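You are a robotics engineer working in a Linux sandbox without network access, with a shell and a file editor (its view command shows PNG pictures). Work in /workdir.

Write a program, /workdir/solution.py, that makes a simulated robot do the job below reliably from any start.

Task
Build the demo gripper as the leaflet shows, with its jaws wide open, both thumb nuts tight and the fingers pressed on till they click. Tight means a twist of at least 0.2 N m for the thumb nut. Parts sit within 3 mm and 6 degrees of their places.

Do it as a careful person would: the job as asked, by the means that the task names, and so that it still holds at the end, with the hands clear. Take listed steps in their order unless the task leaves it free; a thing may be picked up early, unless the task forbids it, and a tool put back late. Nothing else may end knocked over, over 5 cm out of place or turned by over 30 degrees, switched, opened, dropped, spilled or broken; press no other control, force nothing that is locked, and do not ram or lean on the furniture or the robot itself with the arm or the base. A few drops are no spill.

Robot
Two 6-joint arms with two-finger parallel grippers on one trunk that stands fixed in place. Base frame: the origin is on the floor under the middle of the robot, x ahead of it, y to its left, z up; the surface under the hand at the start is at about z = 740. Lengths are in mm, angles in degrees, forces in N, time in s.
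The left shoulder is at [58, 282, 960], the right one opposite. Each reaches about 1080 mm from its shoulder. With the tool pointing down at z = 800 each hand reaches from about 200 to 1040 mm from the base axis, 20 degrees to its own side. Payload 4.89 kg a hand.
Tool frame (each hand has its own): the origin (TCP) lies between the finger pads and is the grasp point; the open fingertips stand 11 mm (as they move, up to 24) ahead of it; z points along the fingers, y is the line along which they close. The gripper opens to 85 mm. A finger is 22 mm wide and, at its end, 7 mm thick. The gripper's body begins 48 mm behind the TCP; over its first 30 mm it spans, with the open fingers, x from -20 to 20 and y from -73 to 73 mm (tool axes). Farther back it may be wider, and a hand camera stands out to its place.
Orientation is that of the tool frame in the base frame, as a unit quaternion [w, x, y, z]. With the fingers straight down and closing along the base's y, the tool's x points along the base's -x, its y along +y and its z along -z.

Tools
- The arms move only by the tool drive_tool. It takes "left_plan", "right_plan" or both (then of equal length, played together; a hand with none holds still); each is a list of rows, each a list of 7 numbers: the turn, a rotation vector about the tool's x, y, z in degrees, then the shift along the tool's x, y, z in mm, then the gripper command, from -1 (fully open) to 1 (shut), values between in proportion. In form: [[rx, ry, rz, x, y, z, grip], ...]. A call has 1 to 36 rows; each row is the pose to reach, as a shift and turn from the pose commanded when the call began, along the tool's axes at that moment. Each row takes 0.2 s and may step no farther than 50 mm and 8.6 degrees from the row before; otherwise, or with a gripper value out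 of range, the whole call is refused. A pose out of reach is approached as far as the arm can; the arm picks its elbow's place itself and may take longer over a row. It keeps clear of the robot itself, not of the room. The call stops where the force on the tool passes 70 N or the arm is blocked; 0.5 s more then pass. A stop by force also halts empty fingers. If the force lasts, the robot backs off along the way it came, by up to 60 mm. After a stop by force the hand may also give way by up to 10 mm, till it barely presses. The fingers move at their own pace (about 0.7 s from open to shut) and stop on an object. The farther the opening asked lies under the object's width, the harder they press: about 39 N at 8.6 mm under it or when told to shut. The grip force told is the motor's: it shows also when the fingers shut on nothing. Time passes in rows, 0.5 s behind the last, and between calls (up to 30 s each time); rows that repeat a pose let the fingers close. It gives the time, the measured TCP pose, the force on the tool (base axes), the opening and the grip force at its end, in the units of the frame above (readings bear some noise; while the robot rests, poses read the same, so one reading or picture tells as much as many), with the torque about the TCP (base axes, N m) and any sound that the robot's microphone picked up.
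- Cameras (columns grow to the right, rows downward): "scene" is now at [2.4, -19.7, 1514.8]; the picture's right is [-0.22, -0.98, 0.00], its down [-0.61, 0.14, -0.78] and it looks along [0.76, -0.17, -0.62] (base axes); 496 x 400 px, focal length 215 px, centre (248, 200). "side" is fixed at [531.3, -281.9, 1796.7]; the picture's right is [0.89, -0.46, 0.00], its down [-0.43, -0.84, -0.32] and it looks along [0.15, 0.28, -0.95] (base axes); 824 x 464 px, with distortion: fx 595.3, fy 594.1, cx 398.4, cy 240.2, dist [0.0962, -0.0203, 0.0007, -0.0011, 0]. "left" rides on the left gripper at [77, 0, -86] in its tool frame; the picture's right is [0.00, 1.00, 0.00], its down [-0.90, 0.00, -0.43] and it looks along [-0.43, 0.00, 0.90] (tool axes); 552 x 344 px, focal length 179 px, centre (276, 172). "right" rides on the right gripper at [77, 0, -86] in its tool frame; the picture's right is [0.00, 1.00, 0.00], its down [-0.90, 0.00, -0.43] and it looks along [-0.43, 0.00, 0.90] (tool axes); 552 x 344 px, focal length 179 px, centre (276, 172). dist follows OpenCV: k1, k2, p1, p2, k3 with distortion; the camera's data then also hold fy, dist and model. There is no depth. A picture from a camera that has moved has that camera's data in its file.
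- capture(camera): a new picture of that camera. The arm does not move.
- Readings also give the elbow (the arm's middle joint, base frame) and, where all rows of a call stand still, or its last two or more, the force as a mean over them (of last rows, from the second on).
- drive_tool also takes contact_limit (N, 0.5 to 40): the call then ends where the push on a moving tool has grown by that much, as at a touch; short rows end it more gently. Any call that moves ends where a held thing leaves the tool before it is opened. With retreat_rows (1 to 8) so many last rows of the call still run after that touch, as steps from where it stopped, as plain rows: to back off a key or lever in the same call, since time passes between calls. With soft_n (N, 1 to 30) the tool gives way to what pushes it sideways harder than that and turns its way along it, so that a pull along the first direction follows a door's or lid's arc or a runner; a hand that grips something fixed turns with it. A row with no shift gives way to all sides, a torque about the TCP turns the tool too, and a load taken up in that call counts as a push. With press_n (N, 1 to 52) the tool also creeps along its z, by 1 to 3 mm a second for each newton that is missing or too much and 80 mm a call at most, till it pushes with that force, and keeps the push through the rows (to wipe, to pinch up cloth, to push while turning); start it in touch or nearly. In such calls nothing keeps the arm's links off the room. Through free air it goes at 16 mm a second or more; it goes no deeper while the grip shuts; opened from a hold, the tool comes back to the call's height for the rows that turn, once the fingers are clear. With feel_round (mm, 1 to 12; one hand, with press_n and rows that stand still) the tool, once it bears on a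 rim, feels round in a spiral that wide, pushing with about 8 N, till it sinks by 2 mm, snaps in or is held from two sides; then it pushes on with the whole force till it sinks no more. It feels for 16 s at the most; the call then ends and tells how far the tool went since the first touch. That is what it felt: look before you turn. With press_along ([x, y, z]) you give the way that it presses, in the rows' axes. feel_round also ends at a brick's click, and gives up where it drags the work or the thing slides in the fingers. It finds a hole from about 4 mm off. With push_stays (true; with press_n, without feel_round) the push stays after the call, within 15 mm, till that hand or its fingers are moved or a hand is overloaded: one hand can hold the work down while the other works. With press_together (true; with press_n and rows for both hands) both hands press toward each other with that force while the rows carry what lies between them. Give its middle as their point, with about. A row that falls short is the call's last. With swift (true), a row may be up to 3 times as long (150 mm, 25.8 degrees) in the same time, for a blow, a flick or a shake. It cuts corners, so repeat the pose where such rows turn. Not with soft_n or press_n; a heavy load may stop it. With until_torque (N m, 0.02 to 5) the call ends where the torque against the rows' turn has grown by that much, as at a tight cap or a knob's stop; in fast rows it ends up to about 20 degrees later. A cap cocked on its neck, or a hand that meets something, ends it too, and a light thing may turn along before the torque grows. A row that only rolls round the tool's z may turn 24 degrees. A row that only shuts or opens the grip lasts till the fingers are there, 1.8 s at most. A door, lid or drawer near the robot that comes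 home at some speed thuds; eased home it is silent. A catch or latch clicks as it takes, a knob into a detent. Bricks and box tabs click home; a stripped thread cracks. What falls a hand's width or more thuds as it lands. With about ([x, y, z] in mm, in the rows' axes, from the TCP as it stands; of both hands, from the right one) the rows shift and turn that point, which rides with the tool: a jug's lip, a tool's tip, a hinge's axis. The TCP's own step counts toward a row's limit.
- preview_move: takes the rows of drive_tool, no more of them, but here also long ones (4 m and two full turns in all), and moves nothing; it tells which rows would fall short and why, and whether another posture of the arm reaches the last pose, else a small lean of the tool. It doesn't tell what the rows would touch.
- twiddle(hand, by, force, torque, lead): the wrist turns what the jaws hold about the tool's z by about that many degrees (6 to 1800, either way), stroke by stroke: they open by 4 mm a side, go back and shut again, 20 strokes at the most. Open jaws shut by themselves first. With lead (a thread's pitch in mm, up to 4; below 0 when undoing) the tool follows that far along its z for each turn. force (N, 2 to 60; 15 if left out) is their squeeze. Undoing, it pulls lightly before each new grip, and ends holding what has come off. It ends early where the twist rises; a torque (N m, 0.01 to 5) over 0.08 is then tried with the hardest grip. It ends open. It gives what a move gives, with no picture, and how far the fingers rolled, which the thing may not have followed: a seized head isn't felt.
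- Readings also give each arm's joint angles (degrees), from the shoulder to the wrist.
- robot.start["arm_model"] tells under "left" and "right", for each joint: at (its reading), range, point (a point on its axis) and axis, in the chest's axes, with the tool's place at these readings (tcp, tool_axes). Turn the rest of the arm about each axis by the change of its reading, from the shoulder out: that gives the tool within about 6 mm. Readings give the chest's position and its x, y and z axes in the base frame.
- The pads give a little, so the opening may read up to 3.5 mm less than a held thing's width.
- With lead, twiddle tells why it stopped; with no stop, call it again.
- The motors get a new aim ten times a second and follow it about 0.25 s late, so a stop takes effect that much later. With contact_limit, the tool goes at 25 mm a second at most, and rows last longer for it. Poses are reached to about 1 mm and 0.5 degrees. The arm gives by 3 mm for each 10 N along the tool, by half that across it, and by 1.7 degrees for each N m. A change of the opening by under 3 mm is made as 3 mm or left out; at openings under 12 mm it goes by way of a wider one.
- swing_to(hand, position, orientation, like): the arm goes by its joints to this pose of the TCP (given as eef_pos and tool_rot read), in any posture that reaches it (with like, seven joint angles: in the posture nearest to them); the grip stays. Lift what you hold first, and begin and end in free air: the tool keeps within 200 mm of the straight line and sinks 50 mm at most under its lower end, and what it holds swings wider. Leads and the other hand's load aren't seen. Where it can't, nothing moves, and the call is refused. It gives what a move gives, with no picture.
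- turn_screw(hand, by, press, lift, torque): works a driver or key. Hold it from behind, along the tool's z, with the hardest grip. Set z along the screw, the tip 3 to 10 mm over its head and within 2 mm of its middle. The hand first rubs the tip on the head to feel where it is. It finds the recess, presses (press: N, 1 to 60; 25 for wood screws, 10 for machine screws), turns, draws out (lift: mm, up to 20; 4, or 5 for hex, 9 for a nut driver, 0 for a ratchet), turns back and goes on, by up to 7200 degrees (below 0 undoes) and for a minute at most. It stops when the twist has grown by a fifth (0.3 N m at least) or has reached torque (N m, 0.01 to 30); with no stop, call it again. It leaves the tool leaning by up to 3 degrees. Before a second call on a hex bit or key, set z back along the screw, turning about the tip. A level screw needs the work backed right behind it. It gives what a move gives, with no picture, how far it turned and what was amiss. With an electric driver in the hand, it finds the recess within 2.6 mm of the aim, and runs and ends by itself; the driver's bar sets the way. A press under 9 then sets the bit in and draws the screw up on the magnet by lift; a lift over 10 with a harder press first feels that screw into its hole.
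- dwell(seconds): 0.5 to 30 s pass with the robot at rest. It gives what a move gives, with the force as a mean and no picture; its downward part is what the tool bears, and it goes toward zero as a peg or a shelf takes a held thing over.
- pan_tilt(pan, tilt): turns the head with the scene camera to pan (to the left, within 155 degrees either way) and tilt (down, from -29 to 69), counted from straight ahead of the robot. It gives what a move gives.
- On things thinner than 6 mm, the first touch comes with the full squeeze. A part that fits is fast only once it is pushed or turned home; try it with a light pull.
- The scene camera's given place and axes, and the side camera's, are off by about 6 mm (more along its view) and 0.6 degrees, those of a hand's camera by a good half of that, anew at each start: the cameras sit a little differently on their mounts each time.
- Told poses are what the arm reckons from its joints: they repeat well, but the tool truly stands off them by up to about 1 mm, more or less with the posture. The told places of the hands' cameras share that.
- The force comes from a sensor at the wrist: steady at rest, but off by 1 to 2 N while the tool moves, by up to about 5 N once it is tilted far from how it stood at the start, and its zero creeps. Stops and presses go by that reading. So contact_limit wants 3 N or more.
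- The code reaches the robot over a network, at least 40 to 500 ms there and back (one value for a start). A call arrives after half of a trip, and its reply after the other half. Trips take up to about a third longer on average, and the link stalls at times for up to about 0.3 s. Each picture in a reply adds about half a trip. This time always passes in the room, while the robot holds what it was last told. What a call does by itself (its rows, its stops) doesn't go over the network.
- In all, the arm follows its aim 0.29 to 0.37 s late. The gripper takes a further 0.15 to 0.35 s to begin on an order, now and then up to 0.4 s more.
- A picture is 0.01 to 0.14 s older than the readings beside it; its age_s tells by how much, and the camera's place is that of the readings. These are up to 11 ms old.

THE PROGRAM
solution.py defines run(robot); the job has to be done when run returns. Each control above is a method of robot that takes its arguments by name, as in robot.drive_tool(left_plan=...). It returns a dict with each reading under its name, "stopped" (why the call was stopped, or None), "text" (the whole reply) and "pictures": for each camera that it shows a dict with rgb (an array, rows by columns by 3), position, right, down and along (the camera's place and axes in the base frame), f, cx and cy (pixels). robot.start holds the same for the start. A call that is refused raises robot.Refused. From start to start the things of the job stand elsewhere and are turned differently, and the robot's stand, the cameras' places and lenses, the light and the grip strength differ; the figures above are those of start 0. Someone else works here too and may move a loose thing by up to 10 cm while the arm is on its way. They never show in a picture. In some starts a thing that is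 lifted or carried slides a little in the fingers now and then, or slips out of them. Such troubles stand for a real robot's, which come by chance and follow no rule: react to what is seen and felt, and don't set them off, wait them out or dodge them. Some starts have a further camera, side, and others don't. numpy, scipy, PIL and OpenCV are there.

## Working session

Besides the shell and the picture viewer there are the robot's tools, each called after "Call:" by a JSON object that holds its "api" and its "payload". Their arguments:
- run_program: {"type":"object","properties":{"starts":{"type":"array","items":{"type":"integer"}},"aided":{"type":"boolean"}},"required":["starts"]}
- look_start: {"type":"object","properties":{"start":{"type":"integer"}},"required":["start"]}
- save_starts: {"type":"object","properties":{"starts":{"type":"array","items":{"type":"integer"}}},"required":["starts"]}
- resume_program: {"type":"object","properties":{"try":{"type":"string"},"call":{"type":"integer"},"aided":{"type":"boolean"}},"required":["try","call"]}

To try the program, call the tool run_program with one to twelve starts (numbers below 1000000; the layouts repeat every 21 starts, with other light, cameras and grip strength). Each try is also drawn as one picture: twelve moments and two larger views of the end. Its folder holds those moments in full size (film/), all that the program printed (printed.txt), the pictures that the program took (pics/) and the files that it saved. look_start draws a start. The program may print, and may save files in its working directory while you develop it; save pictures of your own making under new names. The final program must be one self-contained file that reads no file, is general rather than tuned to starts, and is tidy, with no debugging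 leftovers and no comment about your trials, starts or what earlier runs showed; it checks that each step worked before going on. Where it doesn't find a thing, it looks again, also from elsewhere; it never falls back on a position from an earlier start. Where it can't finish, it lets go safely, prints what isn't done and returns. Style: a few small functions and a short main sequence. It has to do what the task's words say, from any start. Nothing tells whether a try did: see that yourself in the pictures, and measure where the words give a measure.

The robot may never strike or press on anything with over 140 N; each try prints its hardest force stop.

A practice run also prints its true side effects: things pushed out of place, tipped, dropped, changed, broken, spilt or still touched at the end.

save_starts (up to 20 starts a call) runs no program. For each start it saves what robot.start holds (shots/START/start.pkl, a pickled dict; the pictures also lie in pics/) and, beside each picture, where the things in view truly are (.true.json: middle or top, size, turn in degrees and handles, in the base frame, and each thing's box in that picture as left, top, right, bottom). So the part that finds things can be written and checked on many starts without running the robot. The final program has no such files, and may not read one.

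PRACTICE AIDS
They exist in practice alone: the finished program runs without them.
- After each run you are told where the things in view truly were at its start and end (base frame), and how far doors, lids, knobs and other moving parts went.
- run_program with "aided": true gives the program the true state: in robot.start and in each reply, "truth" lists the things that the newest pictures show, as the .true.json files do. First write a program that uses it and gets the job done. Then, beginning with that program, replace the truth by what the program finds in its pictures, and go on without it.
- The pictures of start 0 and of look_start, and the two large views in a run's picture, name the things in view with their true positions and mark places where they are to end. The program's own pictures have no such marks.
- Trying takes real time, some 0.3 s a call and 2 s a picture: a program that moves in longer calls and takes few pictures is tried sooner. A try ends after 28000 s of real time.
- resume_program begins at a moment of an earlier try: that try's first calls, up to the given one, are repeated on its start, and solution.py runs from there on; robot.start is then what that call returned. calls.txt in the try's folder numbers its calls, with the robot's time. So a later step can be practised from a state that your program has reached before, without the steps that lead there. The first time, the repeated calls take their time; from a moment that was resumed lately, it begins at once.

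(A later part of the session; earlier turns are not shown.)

```bash
cd /workdir; cat src/c_find.py
```

```text
# ---------------------------------------------------------------- the kinds of parts

class Kind:
    """A kind of part: its model, colours and symmetry, and the ways to lie and to be held.

    A pinch is a point between the pads, the line along which they close, the width
    there, and how far the fingertips go past the point. From a tilt of perch degrees
    the part settles upright by itself.
    """

    def __init__(self, name, shape, count, colours, period, pinches, perch=0):
        self.name, self.shape, self.count, self.colours = name, shape, count, colours
        self.period, self.pinches, self.round = period, pinches, period < 90
        self.symmetries = np.array([pose(yaw=a) for a in range(0, 360, max(period, 15))])
        self.perch = up(self.lying(-pose(pitch=-perch)[2, :3]), 3)

    def lying(self, down):
        """The pose in which the part touches z = 0 with this direction of its own pointing down."""
        T = np.eye(4)
        T[:3, :3] = Rotation.align_vectors([(0, 0, -1)], [down])[0].as_matrix()
        return up(T, -self.shape.lowest(T))

    def turn_between(self, A, B):
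        """By how much two poses differ in which side of the part is up."""
        if self.name == 'pinion':
            return abs(abs(wrap(tilt_of(A), 180)) - abs(wrap(tilt_of(B), 180)))
        return tilt_of(A @ self.symmetries @ inv(B)).min()

    def sits(self, T, seat):
        error = inv(seat) @ T
        square = self.round or abs(wrap(yaw_of(error), self.period)) < 5
        return square and tilt_of(error) < 5 and np.linalg.norm(error[:3, 3]) < 2.5

    def turns_needed(self, T):
        """How many quarter turns it takes to stand the part upright."""
        return int((self.turn_between(T, np.eye(4)) + 60) // 90)

    @cached_property
    def rests(self):
        """The poses in which the part stays on a table, upright first."""
        hull, centre = ConvexHull(self.shape.corners).equations, self.shape.filling(1.5).mean(0)
        rests = [np.eye(4)]
        for height, down in sorted(zip(-hull[:, 3] - hull[:, :3] @ centre, hull[:, :3]), key=lambda face: face[0]):
            spread = centre + height * down + 0.1 * height * np.cross(down, np.vstack([np.eye(3), -np.eye(3)]))
            if (spread @ hull[:, :3].T + hull[:, 3]).max() < 0.05:
                if all(self.turn_between(self.lying(down), rest) > 12 for rest in rests):
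                    rests.append(self.lying(down))
        return rests

    @cached_property
    def grasps(self):
        """For each pinch its width, the tool poses (part's frame) that touch nothing else of the part, and their costs."""
        groups = []
        for rank, (point, line, width, depth) in enumerate(self.pinches):
            poses, costs = [], []
            for lean, less, side in product(np.arange(0, 360, 7.5), (0, 1.5, 3), (0, 2, -2, 4, -4, 6, -6)):
                G = shift(*point) @ line @ pose(pitch=lean) @ shift(side, 0, depth - less - fingertip(width))
                if hand_shape(width + 1).gap(G, self.shape.cloud) > 0.4:
                    flips = [G] if self.round else [G, G @ pose(yaw=180)]
                    poses += [self.symmetries @ flip for flip in flips]
                    costs += [rank + 2 * less + 2 * abs(side)] * len(flips) * len(self.symmetries)
            groups.append((width, np.vstack(poses), np.array(costs)))
        return groups


ALONG_X, ALONG_Y, ALONG_Z = pose(yaw=90), np.eye(4), pose(roll=90)
BODY = Kind('body', body_shape(), 1, 'any', 180, [((28, 0, 36), ALONG_Y, 58, 10)])
BUSH = Kind('bush', bush_shape(), 1, 'warm grey', 1, [
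    ((0, 0, 7), ALONG_Y, 12, 4), ((0, 0, 9), ALONG_Y, 12, 3), ((0, 0, 1), ALONG_Y, 18, 6)], perch=20)
PINION = Kind('pinion', pinion_shape(), 1, 'grey', 30, [((0, 0, 5), pose(yaw=15), 27.3, 3)])
RACK = Kind('rack', rack_shape(), 2, 'grey', 360, [
    ((0, 0, 25), ALONG_X, 12, 6), ((0, 0, 25), ALONG_Y, 12, 6),
    ((0, -2, 9), ALONG_X, 18, 4), ((0, -14, 7.5), ALONG_Z, 15, 4), ((25, -17, 7.5), ALONG_Z, 15, 4)])
COVER = Kind('cover', cover_shape(), 1, 'blue', 180, [((0, 0, 12.5), pose(yaw=a), 22, 5.5) for a in (0, 90, 45, 135)]
             + [((30, 0, 2.4), ALONG_Y, 58, 10)], perch=67.5)
NUT = Kind('nut', nut_shape(), 2, 'grey', 1, [((0, 0, 10), ALONG_Y, 25, 3)])
FINGER = Kind('finger', finger_shape(), 2, 'warm', 360, [
    ((0, 0, 16), ALONG_Y, 22, 6), ((0, 0, 14), ALONG_X, 22, 4), ((2, 0, 32), ALONG_Y, 21.5, 6)])
BLACK_PAD = Shape([box(11, 13.9, -7.7, 7.7, 34.4, 60.4)])
PINION_RADIUS = 12
KINDS = BODY, BUSH, PINION, RACK, COVER, NUT, FINGER


class Thing:
    """A part as it was seen; quality tells how well its model met the picture (0 to 1)."""

    def __init__(self, kind, T, quality=1.0, shape=None):
        self.kind, self.shape, self.pose, self.quality = kind, shape or kind.shape, T, quality

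    @property
    def middle(self):
        return apply(self.pose, self.shape.middle)

    @property
    def cloud(self):
        return apply(self.pose, self.shape.cloud)

    def spread(self, shift_by, turn_by, tilt_by=0.0, rise_by=0.0):
        """The freedom to give it in a fit; a round part that stands has no turn to find."""
        plain = self.kind.period == 1 and tilt_of(self.pose) % 175 < 5
        return [shift_by, shift_by, rise_by, tilt_by, tilt_by, 0 if plain else turn_by]


# ---------------------------------------------------------------- finding the parts

def grow(mask, by):
    size = 2 * abs(by) + 1
    how = cv2.dilate if by > 0 else cv2.erode
    return how(mask.astype(np.uint8), cv2.getStructuringElement(cv2.MORPH_ELLIPSE, (size, size))) > 0


def patches(mask, least):
    """The connected patches of a mask that have at least so many pixels, largest first."""
    _, labels, stats, _ = cv2.connectedComponentsWithStats(mask.astype(np.uint8), connectivity=4)
    return [labels == i for i in np.argsort(-stats[:, 4]) if i and stats[i, 4] >= least]


def centre_of(mask):
    return np.argwhere(mask).mean(0)[::-1]


class Colours:
    """A picture sorted into bare mat, the parts' colours, and what cannot be told.

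    Colours count relative to the mat's, which is the bluest plain colour on the table.
    """

    def __init__(self, view):
        logs = np.log(cv2.GaussianBlur(view.rgb, (0, 0), 0.7) + 8)
        self.view, self.clear = view, ~grow(np.any([view.silhouette(*screen) for screen in view.screens], 0), 3)
        self.floor = view.on_level(np.dstack(np.indices(self.clear.shape)[::-1]), TABLE)[..., :2]
        smooth = self.clear & (np.sqrt((view.slopes[0] ** 2 + view.slopes[1] ** 2).mean(2)) < 0.035 * view.level)
        warm = logs[..., 0] - logs[..., 2]
        ahead = smooth & (abs(self.floor - (850, 0)) < (250, 600)).all(2) & (warm > -0.55)
        if ahead.sum() < 500:
            ahead = self.clear
        logs -= np.median(logs[ahead & (abs(warm - np.percentile(warm[ahead], 25, method='lower')) < 0.06)], 0)
        self.warm, self.red, self.light = logs[..., 0] - logs[..., 2], logs[..., 0] - logs[..., 1], logs.mean(2)
        self.taken = np.zeros_like(self.clear)
        self.mat = np.any([self.taken, *patches(smooth & (abs(self.warm) < 0.09) & (self.light > -1.1), 1200)], 0)
        field = np.zeros(self.clear.shape, np.uint8)
        if self.mat.any():
            cv2.fillConvexPoly(field, cv2.convexHull(cv2.findNonZero(self.mat.astype(np.uint8))), 1)
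        self.known = grow(field, -2) & self.clear

    def mask(self, colour):
        blue, warm = grow(grow(self.clear & (self.warm < -0.4), -1), 1), self.clear & (self.warm > 0.55)
        other = self.known & ~self.mat & ~self.taken
        if colour == 'grey':
            other &= ~grow(blue | warm, 2)
        return {'blue': blue, 'warm': warm}.get(colour, grow(grow(other, -2), 2)) & ~self.taken

    def take(self, thing):
        self.taken |= grow(self.view.silhouette(thing.shape, thing.pose), 3)

    def bare(self, thing):
        """The share of a thing's silhouette in which there is only mat."""
        mask = self.view.silhouette(thing.shape, thing.pose)
        return self.mat[mask].mean() if mask.any() else 0.0

    def is_near(self, point):
        eye = self.view.camera[:3, 3]
        return np.linalg.norm(point - eye) < 1.7 * (eye[2] - TABLE)

    def blobs(self, colour):
        """The well seen patches of a colour that are not printed on the leaflet, and how freely they lie in view."""
        for blob in patches(self.mask(colour), 12):
            ring = grow(blob, 6) & ~grow(blob, 3)
            free = (self.clear if colour in ('blue', 'warm') else self.known)[ring].mean() if ring.any() else 0
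            near = self.is_near(self.view.on_level(centre_of(blob), TABLE))
            if near and free > 0.4 and (grow(blob, 14) & self.mat).any():
                yield blob, free

    def suit(self, thing, mask):
        """How well the colours within a thing's silhouette suit its kind (0 to 1)."""
        if thing.kind is FINGER:
            facing = apply(inv(thing.pose), self.view.camera[:3, 3])[0] > 11
            pad, inner = self.view.silhouette(BLACK_PAD, thing.pose) & facing, grow(mask, -1) & self.clear
            return np.mean(((self.warm > 0.55) != pad)[inner]) ** 2 if inner.any() else 0.0
        ring = grow(mask, 8) & self.mat
        light = np.percentile(self.light[mask], 75) - (np.median(self.light[ring]) if ring.any() else 0)
        warm = np.percentile(self.warm[mask], 75)
        likely = {BUSH: warm > 0.4 and self.red[mask].mean() < 0.42,
                  PINION: light > -0.1 and warm < 0.45, NUT: light < 0 and warm < 0.3}
        return 1.0 if likely.get(thing.kind, True) else 0.3

    def rate(self, thing, blob):
        """How well a thing fills a blob, has the right colours and is in view (0 to 1)."""
        mask = self.view.silhouette(thing.shape, thing.pose)
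        if not mask.any():
            return 0.0
        fill = (1 - self.mat[mask].mean()) ** 2 * grow(mask, 2)[blob].mean() ** 0.5
        return fill * self.suit(thing, mask) * self.view.share_seen(thing.shape, thing.pose)


def guesses(colours, blob, model, level=TABLE):
    """A few things, turned unlike each other, whose silhouettes cover the blob and little of the mat."""
    view, shape, centre, area = colours.view, model.shape, centre_of(blob), blob.sum()
    weight, found = cv2.GaussianBlur(blob.astype(np.float32) - colours.mat, (0, 0), 1.5), []
    period = model.kind.period if tilt_of(model.pose) % 179 < 1 else 360
    for yaw in np.arange(0, period, 7.5 if period < 90 else 12):
        T = pose((0, 0, level), yaw) @ model.pose
        middle = apply(T, shape.middle)
        T[:3, 3] += view.on_level(centre, middle[2]) - middle
        mask = view.silhouette(shape, T)
        if 0.15 < mask.sum() / area < 4:
            x, y, w, h = cv2.boundingRect(mask.astype(np.uint8))
            slack = 3 + max(w, h) // 3
            window = cv2.getRectSubPix(weight, (w + 2 * slack, h + 2 * slack), (x + (w - 1) / 2, y + (h - 1) / 2))
            sums = cv2.matchTemplate(window, mask[y:y + h, x:x + w].astype(np.float32), cv2.TM_CCORR)
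            _, best, _, at = cv2.minMaxLoc(sums)
            T[:3, 3] += view.on_level(centre + at - slack, middle[2]) - view.on_level(centre, middle[2])
            found.append((best, yaw, T))
        elif not found:
            break
    kept = {}
    for _, yaw, T in sorted(found, key=lambda f: -f[0]):
        if len(kept) < 5 and all(abs(wrap(yaw - other)) > period / 18 for other in kept):
            kept[yaw] = Thing(model.kind, T, 0, shape)
    return list(kept.values())


def explain(sightings, models):
    """The thing that best explains a blob seen in one or more pictures; the models lie at the origin as it may lie."""
    tries = [thing for model in models for colours, blob in sightings for thing in guesses(colours, blob, model)]
    for thing in tries:
        thing.pose, score = fit([colours.view for colours, _ in sightings], thing.shape, thing.pose, thing.spread(4, 8))
        thing.quality = score * np.mean([colours.rate(thing, blob) for colours, blob in sightings])
    return max(tries, key=lambda thing: thing.quality, default=None)


def find(colours, models):
    """All things in a picture that are like these models. What is left of a blob beside one is searched again."""
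    things = []
    for colour in 'any', 'blue', 'warm', 'grey':
        blobs = list(colours.blobs(colour))
        for blob, free in blobs:
            thing = explain([(colours, blob)], [model for model in models if colour in model.kind.colours])
            if thing and thing.quality * free > 0.25:
                thing.quality *= free
                colours.take(thing)
                things.append(thing)
                blobs += [(rest, free) for rest in patches(grow(grow(blob & ~colours.taken, -2), 2), 60)]
    return things
```

```bash
cd /workdir; cat src/d_hand.py src/e_bench.py
```

```text
# ---------------------------------------------------------------- the hands

class Setback(Exception):
    """A step went wrong; a fresh look and another try may mend it."""


class Hand:
    """One arm with its gripper and camera. Goals are tool poses in the base frame.

    load is the part that it holds, posed in the tool frame, and job the move that it was taken for.
    """

    def __init__(self, robot, side):
        self.robot, self.side, self.sign = robot, side, 1 if side == 'left' else -1
        self.root = np.array([60, 420 * self.sign, 960])
        self.park = pose((520, 560 * self.sign, 1000)) @ DOWN
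        self.mount, self.bias, self.offset, self.grip = MOUNT, np.zeros(3), np.zeros(3), -1.0
        self.load, self.job, self.held_width, self.heard = None, None, 0, ''
        self.read(robot.start)

    def read(self, reply):
        w, x, y, z = reply[self.side + '_tool_rot']
        self.told = reply[self.side + '_eef_pos'] + self.bias
        self.tool = shift(*self.told + self.offset)
        self.tool[:3, :3] = Rotation.from_quat([x, y, z, w]).as_matrix()
        self.width, self.torque = reply[self.side + '_grip_width'], reply[self.side + '_torque'][2]
        self.heard += str(reply.get('heard', ''))
        return reply['stopped']

    def look(self):
        view = View(self.robot.capture(camera=self.side)['pictures'][self.side], self)
        self.offset = 0.7 * self.offset + 0.3 * (view.tool[:3, 3] - self.told)
        self.tool = view.tool
        return view

    def wrist(self, T):
        """The arm's heading, its first wrist joint's place and the second one's axis for a tool pose (or a stack)."""
        axis = T[..., :3, 2]
        w = T[..., :3, 3] - 242 * axis - self.root
        heading = np.arctan2(w[..., 1], w[..., 0]) + self.sign * np.arcsin(134 / np.hypot(w[..., 0], w[..., 1]))
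        across = np.stack([-np.sin(heading), np.cos(heading), 0 * heading], -1)
        outward = unit(np.cross(axis, across))
        return np.degrees(heading), self.root + w - 100 * outward + 134 * self.sign * across, outward

    def slack(self, T):
        """How much more the arm could stretch at a tool pose; below zero it is out of reach."""
        return 817 - np.linalg.norm(self.wrist(T)[1] - self.root, axis=-1)

    def twist(self, T):
        """The angle of the last joint at a tool pose."""
        outward = self.wrist(T)[2]
        return np.degrees(np.arctan2(-(T[..., :3, 1] * outward).sum(-1), -(T[..., :3, 0] * outward).sum(-1)))

    def between(self, A, B, step):
        """Poses from A to B that wind the wrist the way it can go, slower at both ends."""
        yaws = [self.wrist(T)[0] + self.twist(T) for T in (A, B)]
        lean = turn_of(inv(pose(yaw=-yaws[0]) @ A) @ pose(yaw=-yaws[1]) @ B)
        way = B[:3, 3] - A[:3, 3]
        size = max(np.linalg.norm(way) / step, (abs(yaws[1] - yaws[0]) + np.linalg.norm(lean)) / 8)
        pace = np.ones(max(1, int(np.ceil(size))))
        if size > 1.5 and step > 5:
            pace = np.r_[0.4, pace, 0.5, 0.15]
        poses = []
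        for t in np.cumsum(pace) / pace.sum():
            T = pose(yaw=t * (yaws[1] - yaws[0])) @ A @ nudge([0, 0, 0, *t * lean])
            T[:3, 3] = A[:3, 3] + t * way
            poses.append(T)
        return poses

    def drive(self, poses, start=None, **options):
        back = inv(self.tool if start is None else start)
        rows = [[*map(float, turn_of(back @ T)), *map(float, (back @ T)[:3, 3]), float(self.grip)] for T in poses]
        return self.read(self.robot.drive_tool(**{self.side + '_plan': rows}, **options))

    def move(self, *goals, step=40, **options):
        """Goes through the goals in straight lines. Returns why it was stopped, or None."""
        poses = [T for A, B in zip((self.tool, *goals), goals) for T in self.between(A, B, step)]
        start = self.tool
        while poses:
            wide = [np.linalg.norm(turn_of(inv(start) @ T)) > 160 for T in poses[:36]] + [True]
            chunk, poses = poses[:wide.index(True)], poses[wide.index(True):]
            if stopped := self.drive(chunk, start, **options):
                return stopped
            start = chunk[-1]
        return None

    def aim_jaws(self, width):
        """Sets the opening that the jaws take during the next move."""
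        self.grip = float(np.clip(1 - width / 42.5, -1, 1))

    def open(self, width):
        self.aim_jaws(width)
        self.drive([self.tool])

    def shut(self, width=0):
        self.aim_jaws(width)
        self.drive([self.tool] * 2)

    def lookout(self, point, turn=0):
        """A pose from which to look down at a point, leaning back as far as the reach asks for."""
        heading = self.wrist(shift(*point) @ DOWN)[0]
        poses = [pose(point, heading, -lean) @ pose(yaw=turn) @ DOWN @ shift(z=-115) for lean in range(0, 50, 10)]
        return next((T for T in poses if min(self.slack(T), self.slack(up(T, 50))) > 10), poses[-1])

    def refit_load(self, view):
        """Follows the held part if it has sunk or swung between the pads, and screens it in the view.

        Returns whether it is still held much as it was taken. One picture cannot tell
        how far off a small part is, so that is only free to sink and swing.
        """
        load, pinch = self.load, view.tool @ shift(z=fingertip(self.width) - 5)
        T = view.tool @ load.pose
        starts = [up(pinch @ pose(pitch=swing) @ inv(pinch) @ T, -sunk)
                  for sunk in range(0, int(load.shape.radius), 3) for swing in (0, -9, 9)]
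        spread = [0, 0, 2, 0, 3, 0] if load.kind.round else [1, 0.3, 2, 0.3, 4, 1]
        found, score = best_fit([view], load.shape, starts, spread, pivot=pinch)
        if score > match([view], load.shape, T) + 0.12:
            load.pose = inv(view.tool) @ found
        view.screens.append((load.shape, view.tool @ load.pose))
        slide = self.job.grasp @ load.pose
        return (score > 0.3 and abs(self.width - self.held_width) < 1.5
                and tilt_of(slide) < 12 and np.linalg.norm(slide[:3, 3]) < 10)


# ---------------------------------------------------------------- what is known about the table

class Bench:
    """The loose parts, the body with what is built on it (posed in its frame), and the outline of the mat.

    shaken holds the kinds of which a part may have fallen over, and dropped the kind of a
    part that may lie on the body. The album holds views of the body in good order, and
    inward tells how far from its outer end the next rack or finger has to go on.
    """

    def __init__(self):
        self.loose, self.built, self.body = [], [], None
        self.shaken, self.dropped, self.album, self.inward = set(), None, [], 0.0
        self.mat = np.zeros((0, 2), np.float32)

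    @property
    def things(self):
        return self.loose + [self.body] if self.body else self.loose

    @property
    def ceiling(self):
        return max([TABLE + 80] + [thing.cloud[:, 2].max() for thing in self.things]) + 12

    def of(self, kind):
        return [thing for thing in self.things if thing.kind is kind]

    def lacks(self, kind):
        """How many parts of a kind are neither built in nor known to be on the table."""
        return kind.count - len(self.of(kind) + self.fitted(kind))

    def fitted(self, kind):
        return [part for part in self.built if part.kind is kind]

    def vacant(self, kind, seat):
        """Which of a seat and the one opposite have no part of this kind in them."""
        return [T for T in (seat, pose(yaw=180) @ seat) if all(apart(T, part.pose) > 10 for part in self.fitted(kind))]

    def build(self, parts):
        self.built = parts
        self.body.shape = self.assembly()

    def cloud(self, without=None):
        return np.vstack([np.zeros((0, 3))] + [thing.cloud for thing in self.things if thing is not without])

    def with_moved(self, old, new):
        """The bench as it would be after a move."""
        other = copy(self)
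        other.loose = [new if thing is old else thing for thing in self.loose]
        return other

    def models(self):
        """The parts still to be built in: upright, or in every rest if one of their kind may have fallen."""
        left = [kind for kind in KINDS[1:] if len(self.fitted(kind)) < kind.count]
        return [Thing(kind, T) for kind in left for T in (kind.rests if kind in self.shaken else [np.eye(4)])]

    def assembly(self, without=None):
        parts = [Thing(BODY, np.eye(4))] + [part for part in self.built if part is not without]
        return Shape([prism.moved(part.pose) for part in parts for prism in part.shape.prisms], 2)

    def note(self, view, stray=None):
        """Takes in what a picture shows, beside a part known to lie on the body. Returns the loose parts in it."""
        colours = Colours(view)
        floor = colours.floor[grow(colours.mat, -3)].astype(np.float32)
        floor = floor[np.linalg.norm(floor - view.camera[:2, 3], axis=1) < 1.3 * (view.camera[2, 3] - TABLE)]
        if len(floor):
            self.mat = cv2.convexHull(np.vstack([self.mat, floor]))[:, 0]
        if stray:
            colours.take(stray)
        else:
            self.note_body(colours)
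        if self.body:
            colours.take(self.body)
        self.loose = [thing for thing in self.loose if colours.bare(thing) < 0.5]
        seen = find(colours, self.models())
        for thing in seen:
            rivals = [old for old in self.loose if np.linalg.norm(old.middle - thing.middle) < 14]
            if all(thing.quality > 0.7 * old.quality for old in rivals):
                self.loose = [old for old in self.loose if old not in rivals] + [thing]
        return seen

    def note_body(self, colours):
        """Checks the body where it was, and searches the picture for it if it is not there."""
        body, view = self.body, colours.view
        if body and view.share_seen(body.shape, body.pose) > 0.6 and colours.is_near(body.middle):
            self.refit_body(view)
            body.quality *= (1 - colours.bare(body)) ** 2
        if not body or body.quality < 0.5:
            model = Thing(BODY, pose(yaw=yaw_of(body.pose) - 90), 0, body.shape) if body else Thing(BODY, np.eye(4))
            for thing in find(colours, [model]):
                if not self.body or thing.quality > self.body.quality:
                    self.body = thing

    def refit_body(self, *views):
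        """Corrects the body's pose by pictures. Returns whether it is seen where it was."""
        body, options = self.body, dict(spread=self.body.spread(3, 2), reaches=(6, 4, 2.5, 1.5, 1.5))
        T, body.quality = fit(views, body.shape, body.pose, **options)
        if body.quality < 0.5:
            starts = [body.pose @ pose((x, y, 0), yaw) for yaw in (0, -7, 7)
                      for x, y in ((0, 0), (-6, 0), (6, 0), (0, -6), (0, 6))]
            T, body.quality = best_fit(views, body.shape, starts, **options)
        if body.quality > 0.43:
            body.pose = T
        return body.quality > 0.43

    def measure(self, views, part, spread, offsets):
        """Where a built-in part is seen (body's frame) and how well; the search begins at these offsets from its pose."""
        B = self.body.pose
        T, score = best_fit(views, part.shape, [B @ part.pose @ offset for offset in offsets], spread,
                            screens=[(self.assembly(without=part), B)], pivot=B @ part.pose)
        return inv(B) @ T, score

    def keep_album(self, views):
        """Keeps views of the body to compare later ones with, and reads from them how its gears stand."""
        self.album = [(view, inv(self.body.pose) @ view.tool) for view in views]
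        gear = next((part for part in self.built[::-1] if part.kind in (PINION, RACK, FINGER)), None)
        if gear and gear.kind is PINION:
            gear.pose, _ = self.measure(views, gear, [0, 0, 0, 0, 0, 4], [pose(yaw=a) for a in (0, -10, 10)])
            turn = wrap(yaw_of(gear.pose), 30)
            self.inward = max(0, PINION_RADIUS * np.radians(turn + 30 * (turn < -4.5)))
        elif gear:
            T, _ = self.measure(views, gear, [3, 0, 0, 0, 0, 0], [shift(x) for x in range(0, 24, 3)])
            self.inward = max(0, (inv(gear.pose) @ T)[0, 3])

    def margin(self, points):
        """How far within the mat each of these points is."""
        edges = ConvexHull(self.mat).equations
        return -(points[..., :2] @ edges[:, :2].T + edges[:, 2]).max(-1)

    def free_spots(self, part, hands, keep_off):
        """Places on the mat for a part, best first: near it, far from other things and well within a hand's reach."""
        spots = np.mgrid[500:1100:20, -700:700:20].reshape(2, -1).T
        others = KDTree(np.vstack([self.cloud(without=part)[:, :2], *keep_off]))
        room = np.minimum(others.query(spots)[0], self.margin(spots)) - part.shape.radius
        above = np.array([pose((*spot, TABLE + 150)) @ DOWN for spot in spots])
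        slack = np.max([hand.slack(above) for hand in hands], 0)
        cost = np.linalg.norm(spots - part.middle[:2], axis=1) - 2 * np.minimum(slack, 90) - 3 * np.minimum(room, 55)
        return [spots[i] for i in np.argsort(cost) if room[i] > 20 and slack[i] > 20]


# ---------------------------------------------------------------- finding a part that has fallen on the body

def changes(view, old, camera):
    """How much each pixel that is not bare mat differs (0 to 1) from an older view, taken from this camera pose."""
    colours = Colours(view)
    level = view.on_level(np.dstack(np.indices(colours.mat.shape)[::-1]), TABLE + 52)
    warped = View.sample(old.rgb, old.pixels(apply(inv(camera), level)))
    new, was = (np.log(cv2.GaussianBlur(rgb, (0, 0), 0.8) + 15) for rgb in (view.rgb, warped))
    was += np.median(new - was, (0, 1))
    excess = np.maximum(new - cv2.dilate(was, None), cv2.erode(was, None) - new).max(2)
    return np.clip(excess / 0.15, 0, 1) * (colours.clear & ~colours.mat)


class Stray:
    """The search for a part on or against the body, by what has changed since the album's pictures.

    The views keep only their new edges. worth tells, for each cell of a grid in the
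    body's frame, how likely something new fills it; it is negative where the body is.
    """

    def __init__(self, bench, views, kind):
        self.body, self.views, self.kind = bench.body, [copy(view) for view in views], kind
        self.grid = np.moveaxis(np.mgrid[-180:180:2.5, -160:160:2.5, -10:180:2.5], 0, -1)
        self.worth = np.zeros(self.grid.shape[:3])
        for view, (old, tool) in zip(self.views, bench.album):
            changed = changes(view, old, self.body.pose @ tool @ old.hand.mount)
            uv = view.pixels(apply(inv(view.camera) @ self.body.pose, self.grid))
            self.worth += View.sample(changed, uv.reshape(len(uv), -1, 2)).reshape(uv.shape[:3]) / len(views)
            view.slopes = [slope * cv2.dilate(changed, None, iterations=2)[..., None] for slope in view.slopes]
        self.worth = np.where(self.grid[..., 2] > 0, self.worth ** 2, -0.5)
        self.worth[self.cells(self.body.shape.filling(1.5))] = -0.5
        filling = kind.shape.filling(kind.shape.radius / 9)
        for hole in set(kind.shape.prisms) - set(kind.shape.solids):
            filling = filling[~hole.holds(filling)]
        self.filling = filling[::1 + len(filling) // 130]

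    def cells(self, points):
        index = np.clip(np.round((points - self.grid[0, 0, 0]) / 2.5), 0, np.array(self.worth.shape) - 1)
        return tuple(np.moveaxis(index.astype(int), -1, 0))

    def fill(self, points):
        return self.worth[self.cells(points)].mean(-1)

    def rough_poses(self):
        """The poses, of many that are turned every way, in which the part fills the likeliest lump best."""
        radius, poses = self.kind.shape.radius, []
        near = (abs(self.grid[..., :2]) < np.add((75, 50), 0.7 * radius)).all(-1)
        lump = self.grid.reshape(-1, 3)[np.argmax(gaussian_filter(self.worth.clip(0), radius / 7.5) * near)]
        spots = lump + np.mgrid[-4:5, -4:5, -6:7:2].reshape(3, -1).T * max(1.5, radius / 11)
        for turn in Rotation.random(300 if self.kind.round else 2000, 0).as_rotvec(degrees=True):
            T = nudge([0, 0, 0, *turn]) @ shift(*-self.filling.mean(0))
            if self.kind is not PINION or tilt_of(T) < 95:
                fills = self.fill(spots[:, None] + apply(T, self.filling))
                poses.append((fills.max(), self.body.pose @ shift(*spots[fills.argmax()]) @ T))
        return [T for fill, T in sorted(poses, key=lambda found: -found[0])[:150] if fill > 0.15]

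    def refined(self, T, screens=()):
        """The part fitted from a pose, and the evidence for it."""
        shape = self.kind.shape
        T, score = fit(self.views, shape, T, [3, 3, 4, 8, 8, 8], (5, 3, 2, 1.5), screens)
        quality = score * max(0, self.fill(apply(inv(self.body.pose) @ T, self.filling))) ** 0.5
        edges = sum(len(view.outline(shape, inv(view.camera) @ T, screens)[0]) for view in self.views)
        return Thing(self.kind, T, quality), quality * edges ** 0.3

    def search(self):
        """The part where it lies, or None. The best fits are jolted and fitted again a few times."""
        found, random = [self.refined(T) for T in self.rough_poses()], np.random.default_rng(0)
        for count in 16, 8, 4:
            starts = []
            for thing, _ in sorted(found, key=lambda option: -option[1])[:count]:
                middle = shift(*thing.middle)
                jolts = random.normal(size=(64 // count, 6)) * (2.5, 2.5, 3, 8, 8, 8)
                starts += [thing.pose] + [middle @ nudge(jolt) @ inv(middle) @ thing.pose for jolt in jolts]
            found = [self.refined(T, [(self.body.shape, self.body.pose)]) for T in starts]
        best, _ = max(found, key=lambda option: option[1], default=(None, 0))
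        return best if best and best.quality > 0.25 and best.shape.gap(best.pose, self.body.cloud) < 10 else None


# ---------------------------------------------------------------- planning

Move = namedtuple('Move', 'hand part grasp width play target final', defaults=[False])
PICK_PLAY, RELEASE_PLAY = 14, 8


def stoop(T, width):
    """The cost of leaning the tool as in T (a stack of poses); infinite where the hand would meet the table."""
    lowest = np.minimum(hand_shape(width).lowest(T), hand_shape(width + PICK_PLAY).lowest(T))
    lean = 180 - tilt_of(T)
    return np.where((lowest > TABLE + 1.2) & (lean < 70) & (abs(T[..., 2, 1]) < 0.45), (lean / 12) ** 2, np.inf)


def strain(hand, T):
    """The cost for the arm of the tool poses T; infinite where it could not take them or lift from there."""
    high = T.copy()
    high[..., 2, 3] = TABLE + 165
    slack, twist = np.minimum(hand.slack(T), hand.slack(high)), abs(hand.twist(T))
    possible = (slack > 8) & (twist < 160) & (hand.wrist(T)[1][..., 2] > TABLE + 80)
    return np.where(possible, twist / 60 + 100 / (abs(slack) + 10), np.inf)


def has_room(hand, T, widths, cloud, margin=1.5):
    """Whether the hand, opened to each of these widths, and the forearm keep off the points of a cloud."""
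    joint = hand.wrist(T)[1]
    arm = [apply(T, (0, 0, -242)), *(joint + d * unit(hand.root - joint) for d in (0, 60, 120, 180, 240))]
    near = cloud[cloud[:, 2] > min(hand_shape(width).lowest(T) for width in widths) - 2 * margin]
    near = near[np.linalg.norm(near - T[:3, 3], axis=1) < 220]
    return (all(hand_shape(width).gap(T, near) > margin for width in widths)
            and all(np.linalg.norm(cloud - point, axis=1).min(initial=99) > 68 + margin for point in arm))


def carrying_path(hand, goal, cloud):
    """Poses that take the held part to a goal, each only as high as it takes to pass well over everything."""
    load, width, poses = hand.load, hand.job.width, []
    for T in [hand.tool, *hand.between(hand.tool, goal, 25)]:
        T = up(T, max(0, TABLE + 12 - min(hand_shape(width).lowest(T), load.shape.lowest(T @ load.pose))))
        while load.shape.gap(T @ load.pose, cloud) < 12 or not has_room(hand, T, [width], cloud, 10):
            T = up(T, 4)
        poses.append(T)
    heights = maximum_filter1d([T[2, 3] for T in poses], 5)
    return [up(T, z - T[2, 3]) for T, z in zip(poses, heights)]


def plan(bench, hands, part, targets, straight=False, play=PICK_PLAY, margin=1.5):
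    """The easiest move of a part to one of the targets, which all have the same side up; None if there is none.

    The jaws come down opened by play beyond the part, and keep the margin from other things.
    """
    options, cloud = [], bench.cloud(without=part)
    if part is bench.body:
        cloud = np.vstack([cloud, part.cloud[part.cloud[:, 2] > TABLE + 66]])
    for hand, (width, G, costs) in product(hands if len(targets) else [], part.kind.grasps):
        keep = tilt_of(G) > (179 if straight else -1)
        G, costs = G[keep], costs[keep]
        costs = costs + stoop(part.pose @ G, width) + stoop(targets[0] @ G, width) + strain(hand, part.pose @ G)
        for i in np.argsort(costs)[:min(np.isfinite(costs).sum(), 150 if play == PICK_PLAY else 1000)]:
            placing = strain(hand, targets @ G[i])
            options.append((costs[i] + placing.min(), hand, G[i], width, placing))
    for cost, hand, grasp, width, placing in sorted(options, key=lambda option: option[0]):
        if np.isfinite(cost) and has_room(hand, part.pose @ grasp, (width, width + play), cloud, margin):
            for i in np.argsort(placing)[:min(np.isfinite(placing).sum(), 24)]:
                if has_room(hand, targets[i] @ grasp, (width, width + RELEASE_PLAY), cloud):
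                    return Move(hand, part, grasp, width, play, targets[i])
    return None


def reaches_body(hand, B, spare=10):
    """Whether the hand reaches all seats of a body at B with the tool upright."""
    return all(hand.slack(B @ shift(x, y, 175) @ DOWN) > spare for x, y in ((-49, 0), (49, 0), (0, -37), (0, 37)))


def places(bench, hands, part, rest=None, keep_off=()):
    """Poses for a part on the best free spots, in the given rest or else as it lies now."""
    rests = part.kind.rests if rest is None else [rest]
    rest = min((T @ S for T in rests for S in part.kind.symmetries), key=lambda T: tilt_of(T @ inv(part.pose)))
    centred = shift(*-apply(rest, part.shape.middle)[:2]) @ rest
    builders = [hand for hand in hands if reaches_body(hand, bench.body.pose)] or hands
    return np.array([pose((*spot, TABLE), yaw) @ centred
                     for spot in bench.free_spots(part, builders, keep_off)[:8] for yaw in range(0, 360, 20)])


def plan_progress(bench, hands, part, seat):
    """The move to the seat, or for a fallen part the move that turns it towards upright."""
    kind, turns = part.kind, part.kind.turns_needed(part.pose)
    if not turns:
        move = plan(bench, hands, part, bench.body.pose @ seat @ kind.symmetries, straight=True)
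        return move and move._replace(final=True)
    rests = [rest for rest in kind.rests if kind.turns_needed(rest) < turns] + [kind.perch]
    return next(filter(None, (plan(bench, hands, part, places(bench, hands, part, rest)) for rest in rests)), None)


def plan_relay(bench, hands, part, seat):
    """A move that lays the part down somewhere else, so turned that the work on it can go on."""
    kind = part.kind
    rests = [rest for rest in kind.rests if kind.turns_needed(rest) == kind.turns_needed(part.pose)]
    for rest in sorted(rests, key=lambda rest: kind.turn_between(rest, part.pose)):
        targets = places(bench, hands, part, rest)
        while move := plan(bench, hands, part, targets):
            moved = Thing(kind, move.target)
            if plan_progress(bench.with_moved(part, moved), hands, moved, seat):
                return move
            targets = targets[abs(wrap(yaw_of(targets @ inv(move.target)))) > 30]
    return None


def plan_slide(bench, hands, away_from=()):
    """The shortest slide of the body to within a hand's reach and away from some parts; first, what clears its path."""
    body, best = bench.body, (np.inf,)
    foot = apply(body.pose, [(x, y, 0) for x in np.linspace(-75, 75, 16) for y in np.linspace(-50, 50, 11)])[:, :2]
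    clouds = [(part, KDTree(part.cloud[:, :2])) for part in bench.loose]
    for way in sorted(product(range(-260, 261, 10), repeat=2), key=np.linalg.norm):
        target, length = shift(*way) @ body.pose, np.linalg.norm(way)
        if (length < best[0] and all(apart(target, part.pose) > 190 for part in away_from)
                and bench.margin(foot + way).min() > 0 and any(reaches_body(hand, target, 25) for hand in hands)):
            path = np.vstack([foot + t * np.array(way) for t in np.linspace(0, 1, 6)])
            blockers = [part for part, tree in clouds if tree.query(path)[0].min() < min(18, tree.query(foot)[0].min() - 1)]
            best = min(best, (length + 200 * len(blockers), target, path, blockers), key=lambda option: option[0])
    if np.isinf(best[0]):
        return None
    _, target, path, blockers = best
    if blockers:
        return plan(bench, hands, blockers[0], places(bench, hands, blockers[0], keep_off=[path]))
    return plan(bench, hands, body, target[None])


def plan_clearing(bench, hands, part):
    """A move that takes the nearest neighbour away from a part that cannot be got at."""
    def distance(thing):
        return np.linalg.norm(thing.cloud[:, :2] - part.middle[:2], axis=1).min()

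    around = part.middle[:2] + 25 * np.mgrid[-3:4, -3:4].reshape(2, -1).T
    moves = (plan_slide(bench, hands, [part]) if thing is bench.body else
             plan(bench, hands, thing, places(bench, hands, thing, keep_off=[around]))
             for thing in sorted(bench.things, key=distance) if thing is not part and distance(thing) < 110)
    return next((move for move in moves if move and apart(move.part.pose, move.target) > 15), None)


def plan_rescue(bench, hands, part):
    """A move that takes a fallen part off the body and lays it on the mat, upright if that can be done."""
    rests = [*part.kind.rests, part.kind.lying(-part.pose[2, :3])]
    moves = (plan(bench, hands, part, places(bench, hands, part, rest), play=play, margin=margin)
             for play, margin in ((PICK_PLAY, 1.5), (8, 1.5), (8, 0), (5, -0.5)) for rest in rests)
    return next(filter(None, moves), None) or plan_clearing(bench, hands, part)


def next_move(bench, hands, part, seat):
    """The next move on a part's way to its seat, or None."""
    if not any(reaches_body(hand, bench.body.pose) for hand in hands):
        return plan_slide(bench, hands)
    return plan_progress(bench, hands, part, seat) or plan_relay(bench, hands, part, seat) or plan_clearing(bench, hands, part)
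```

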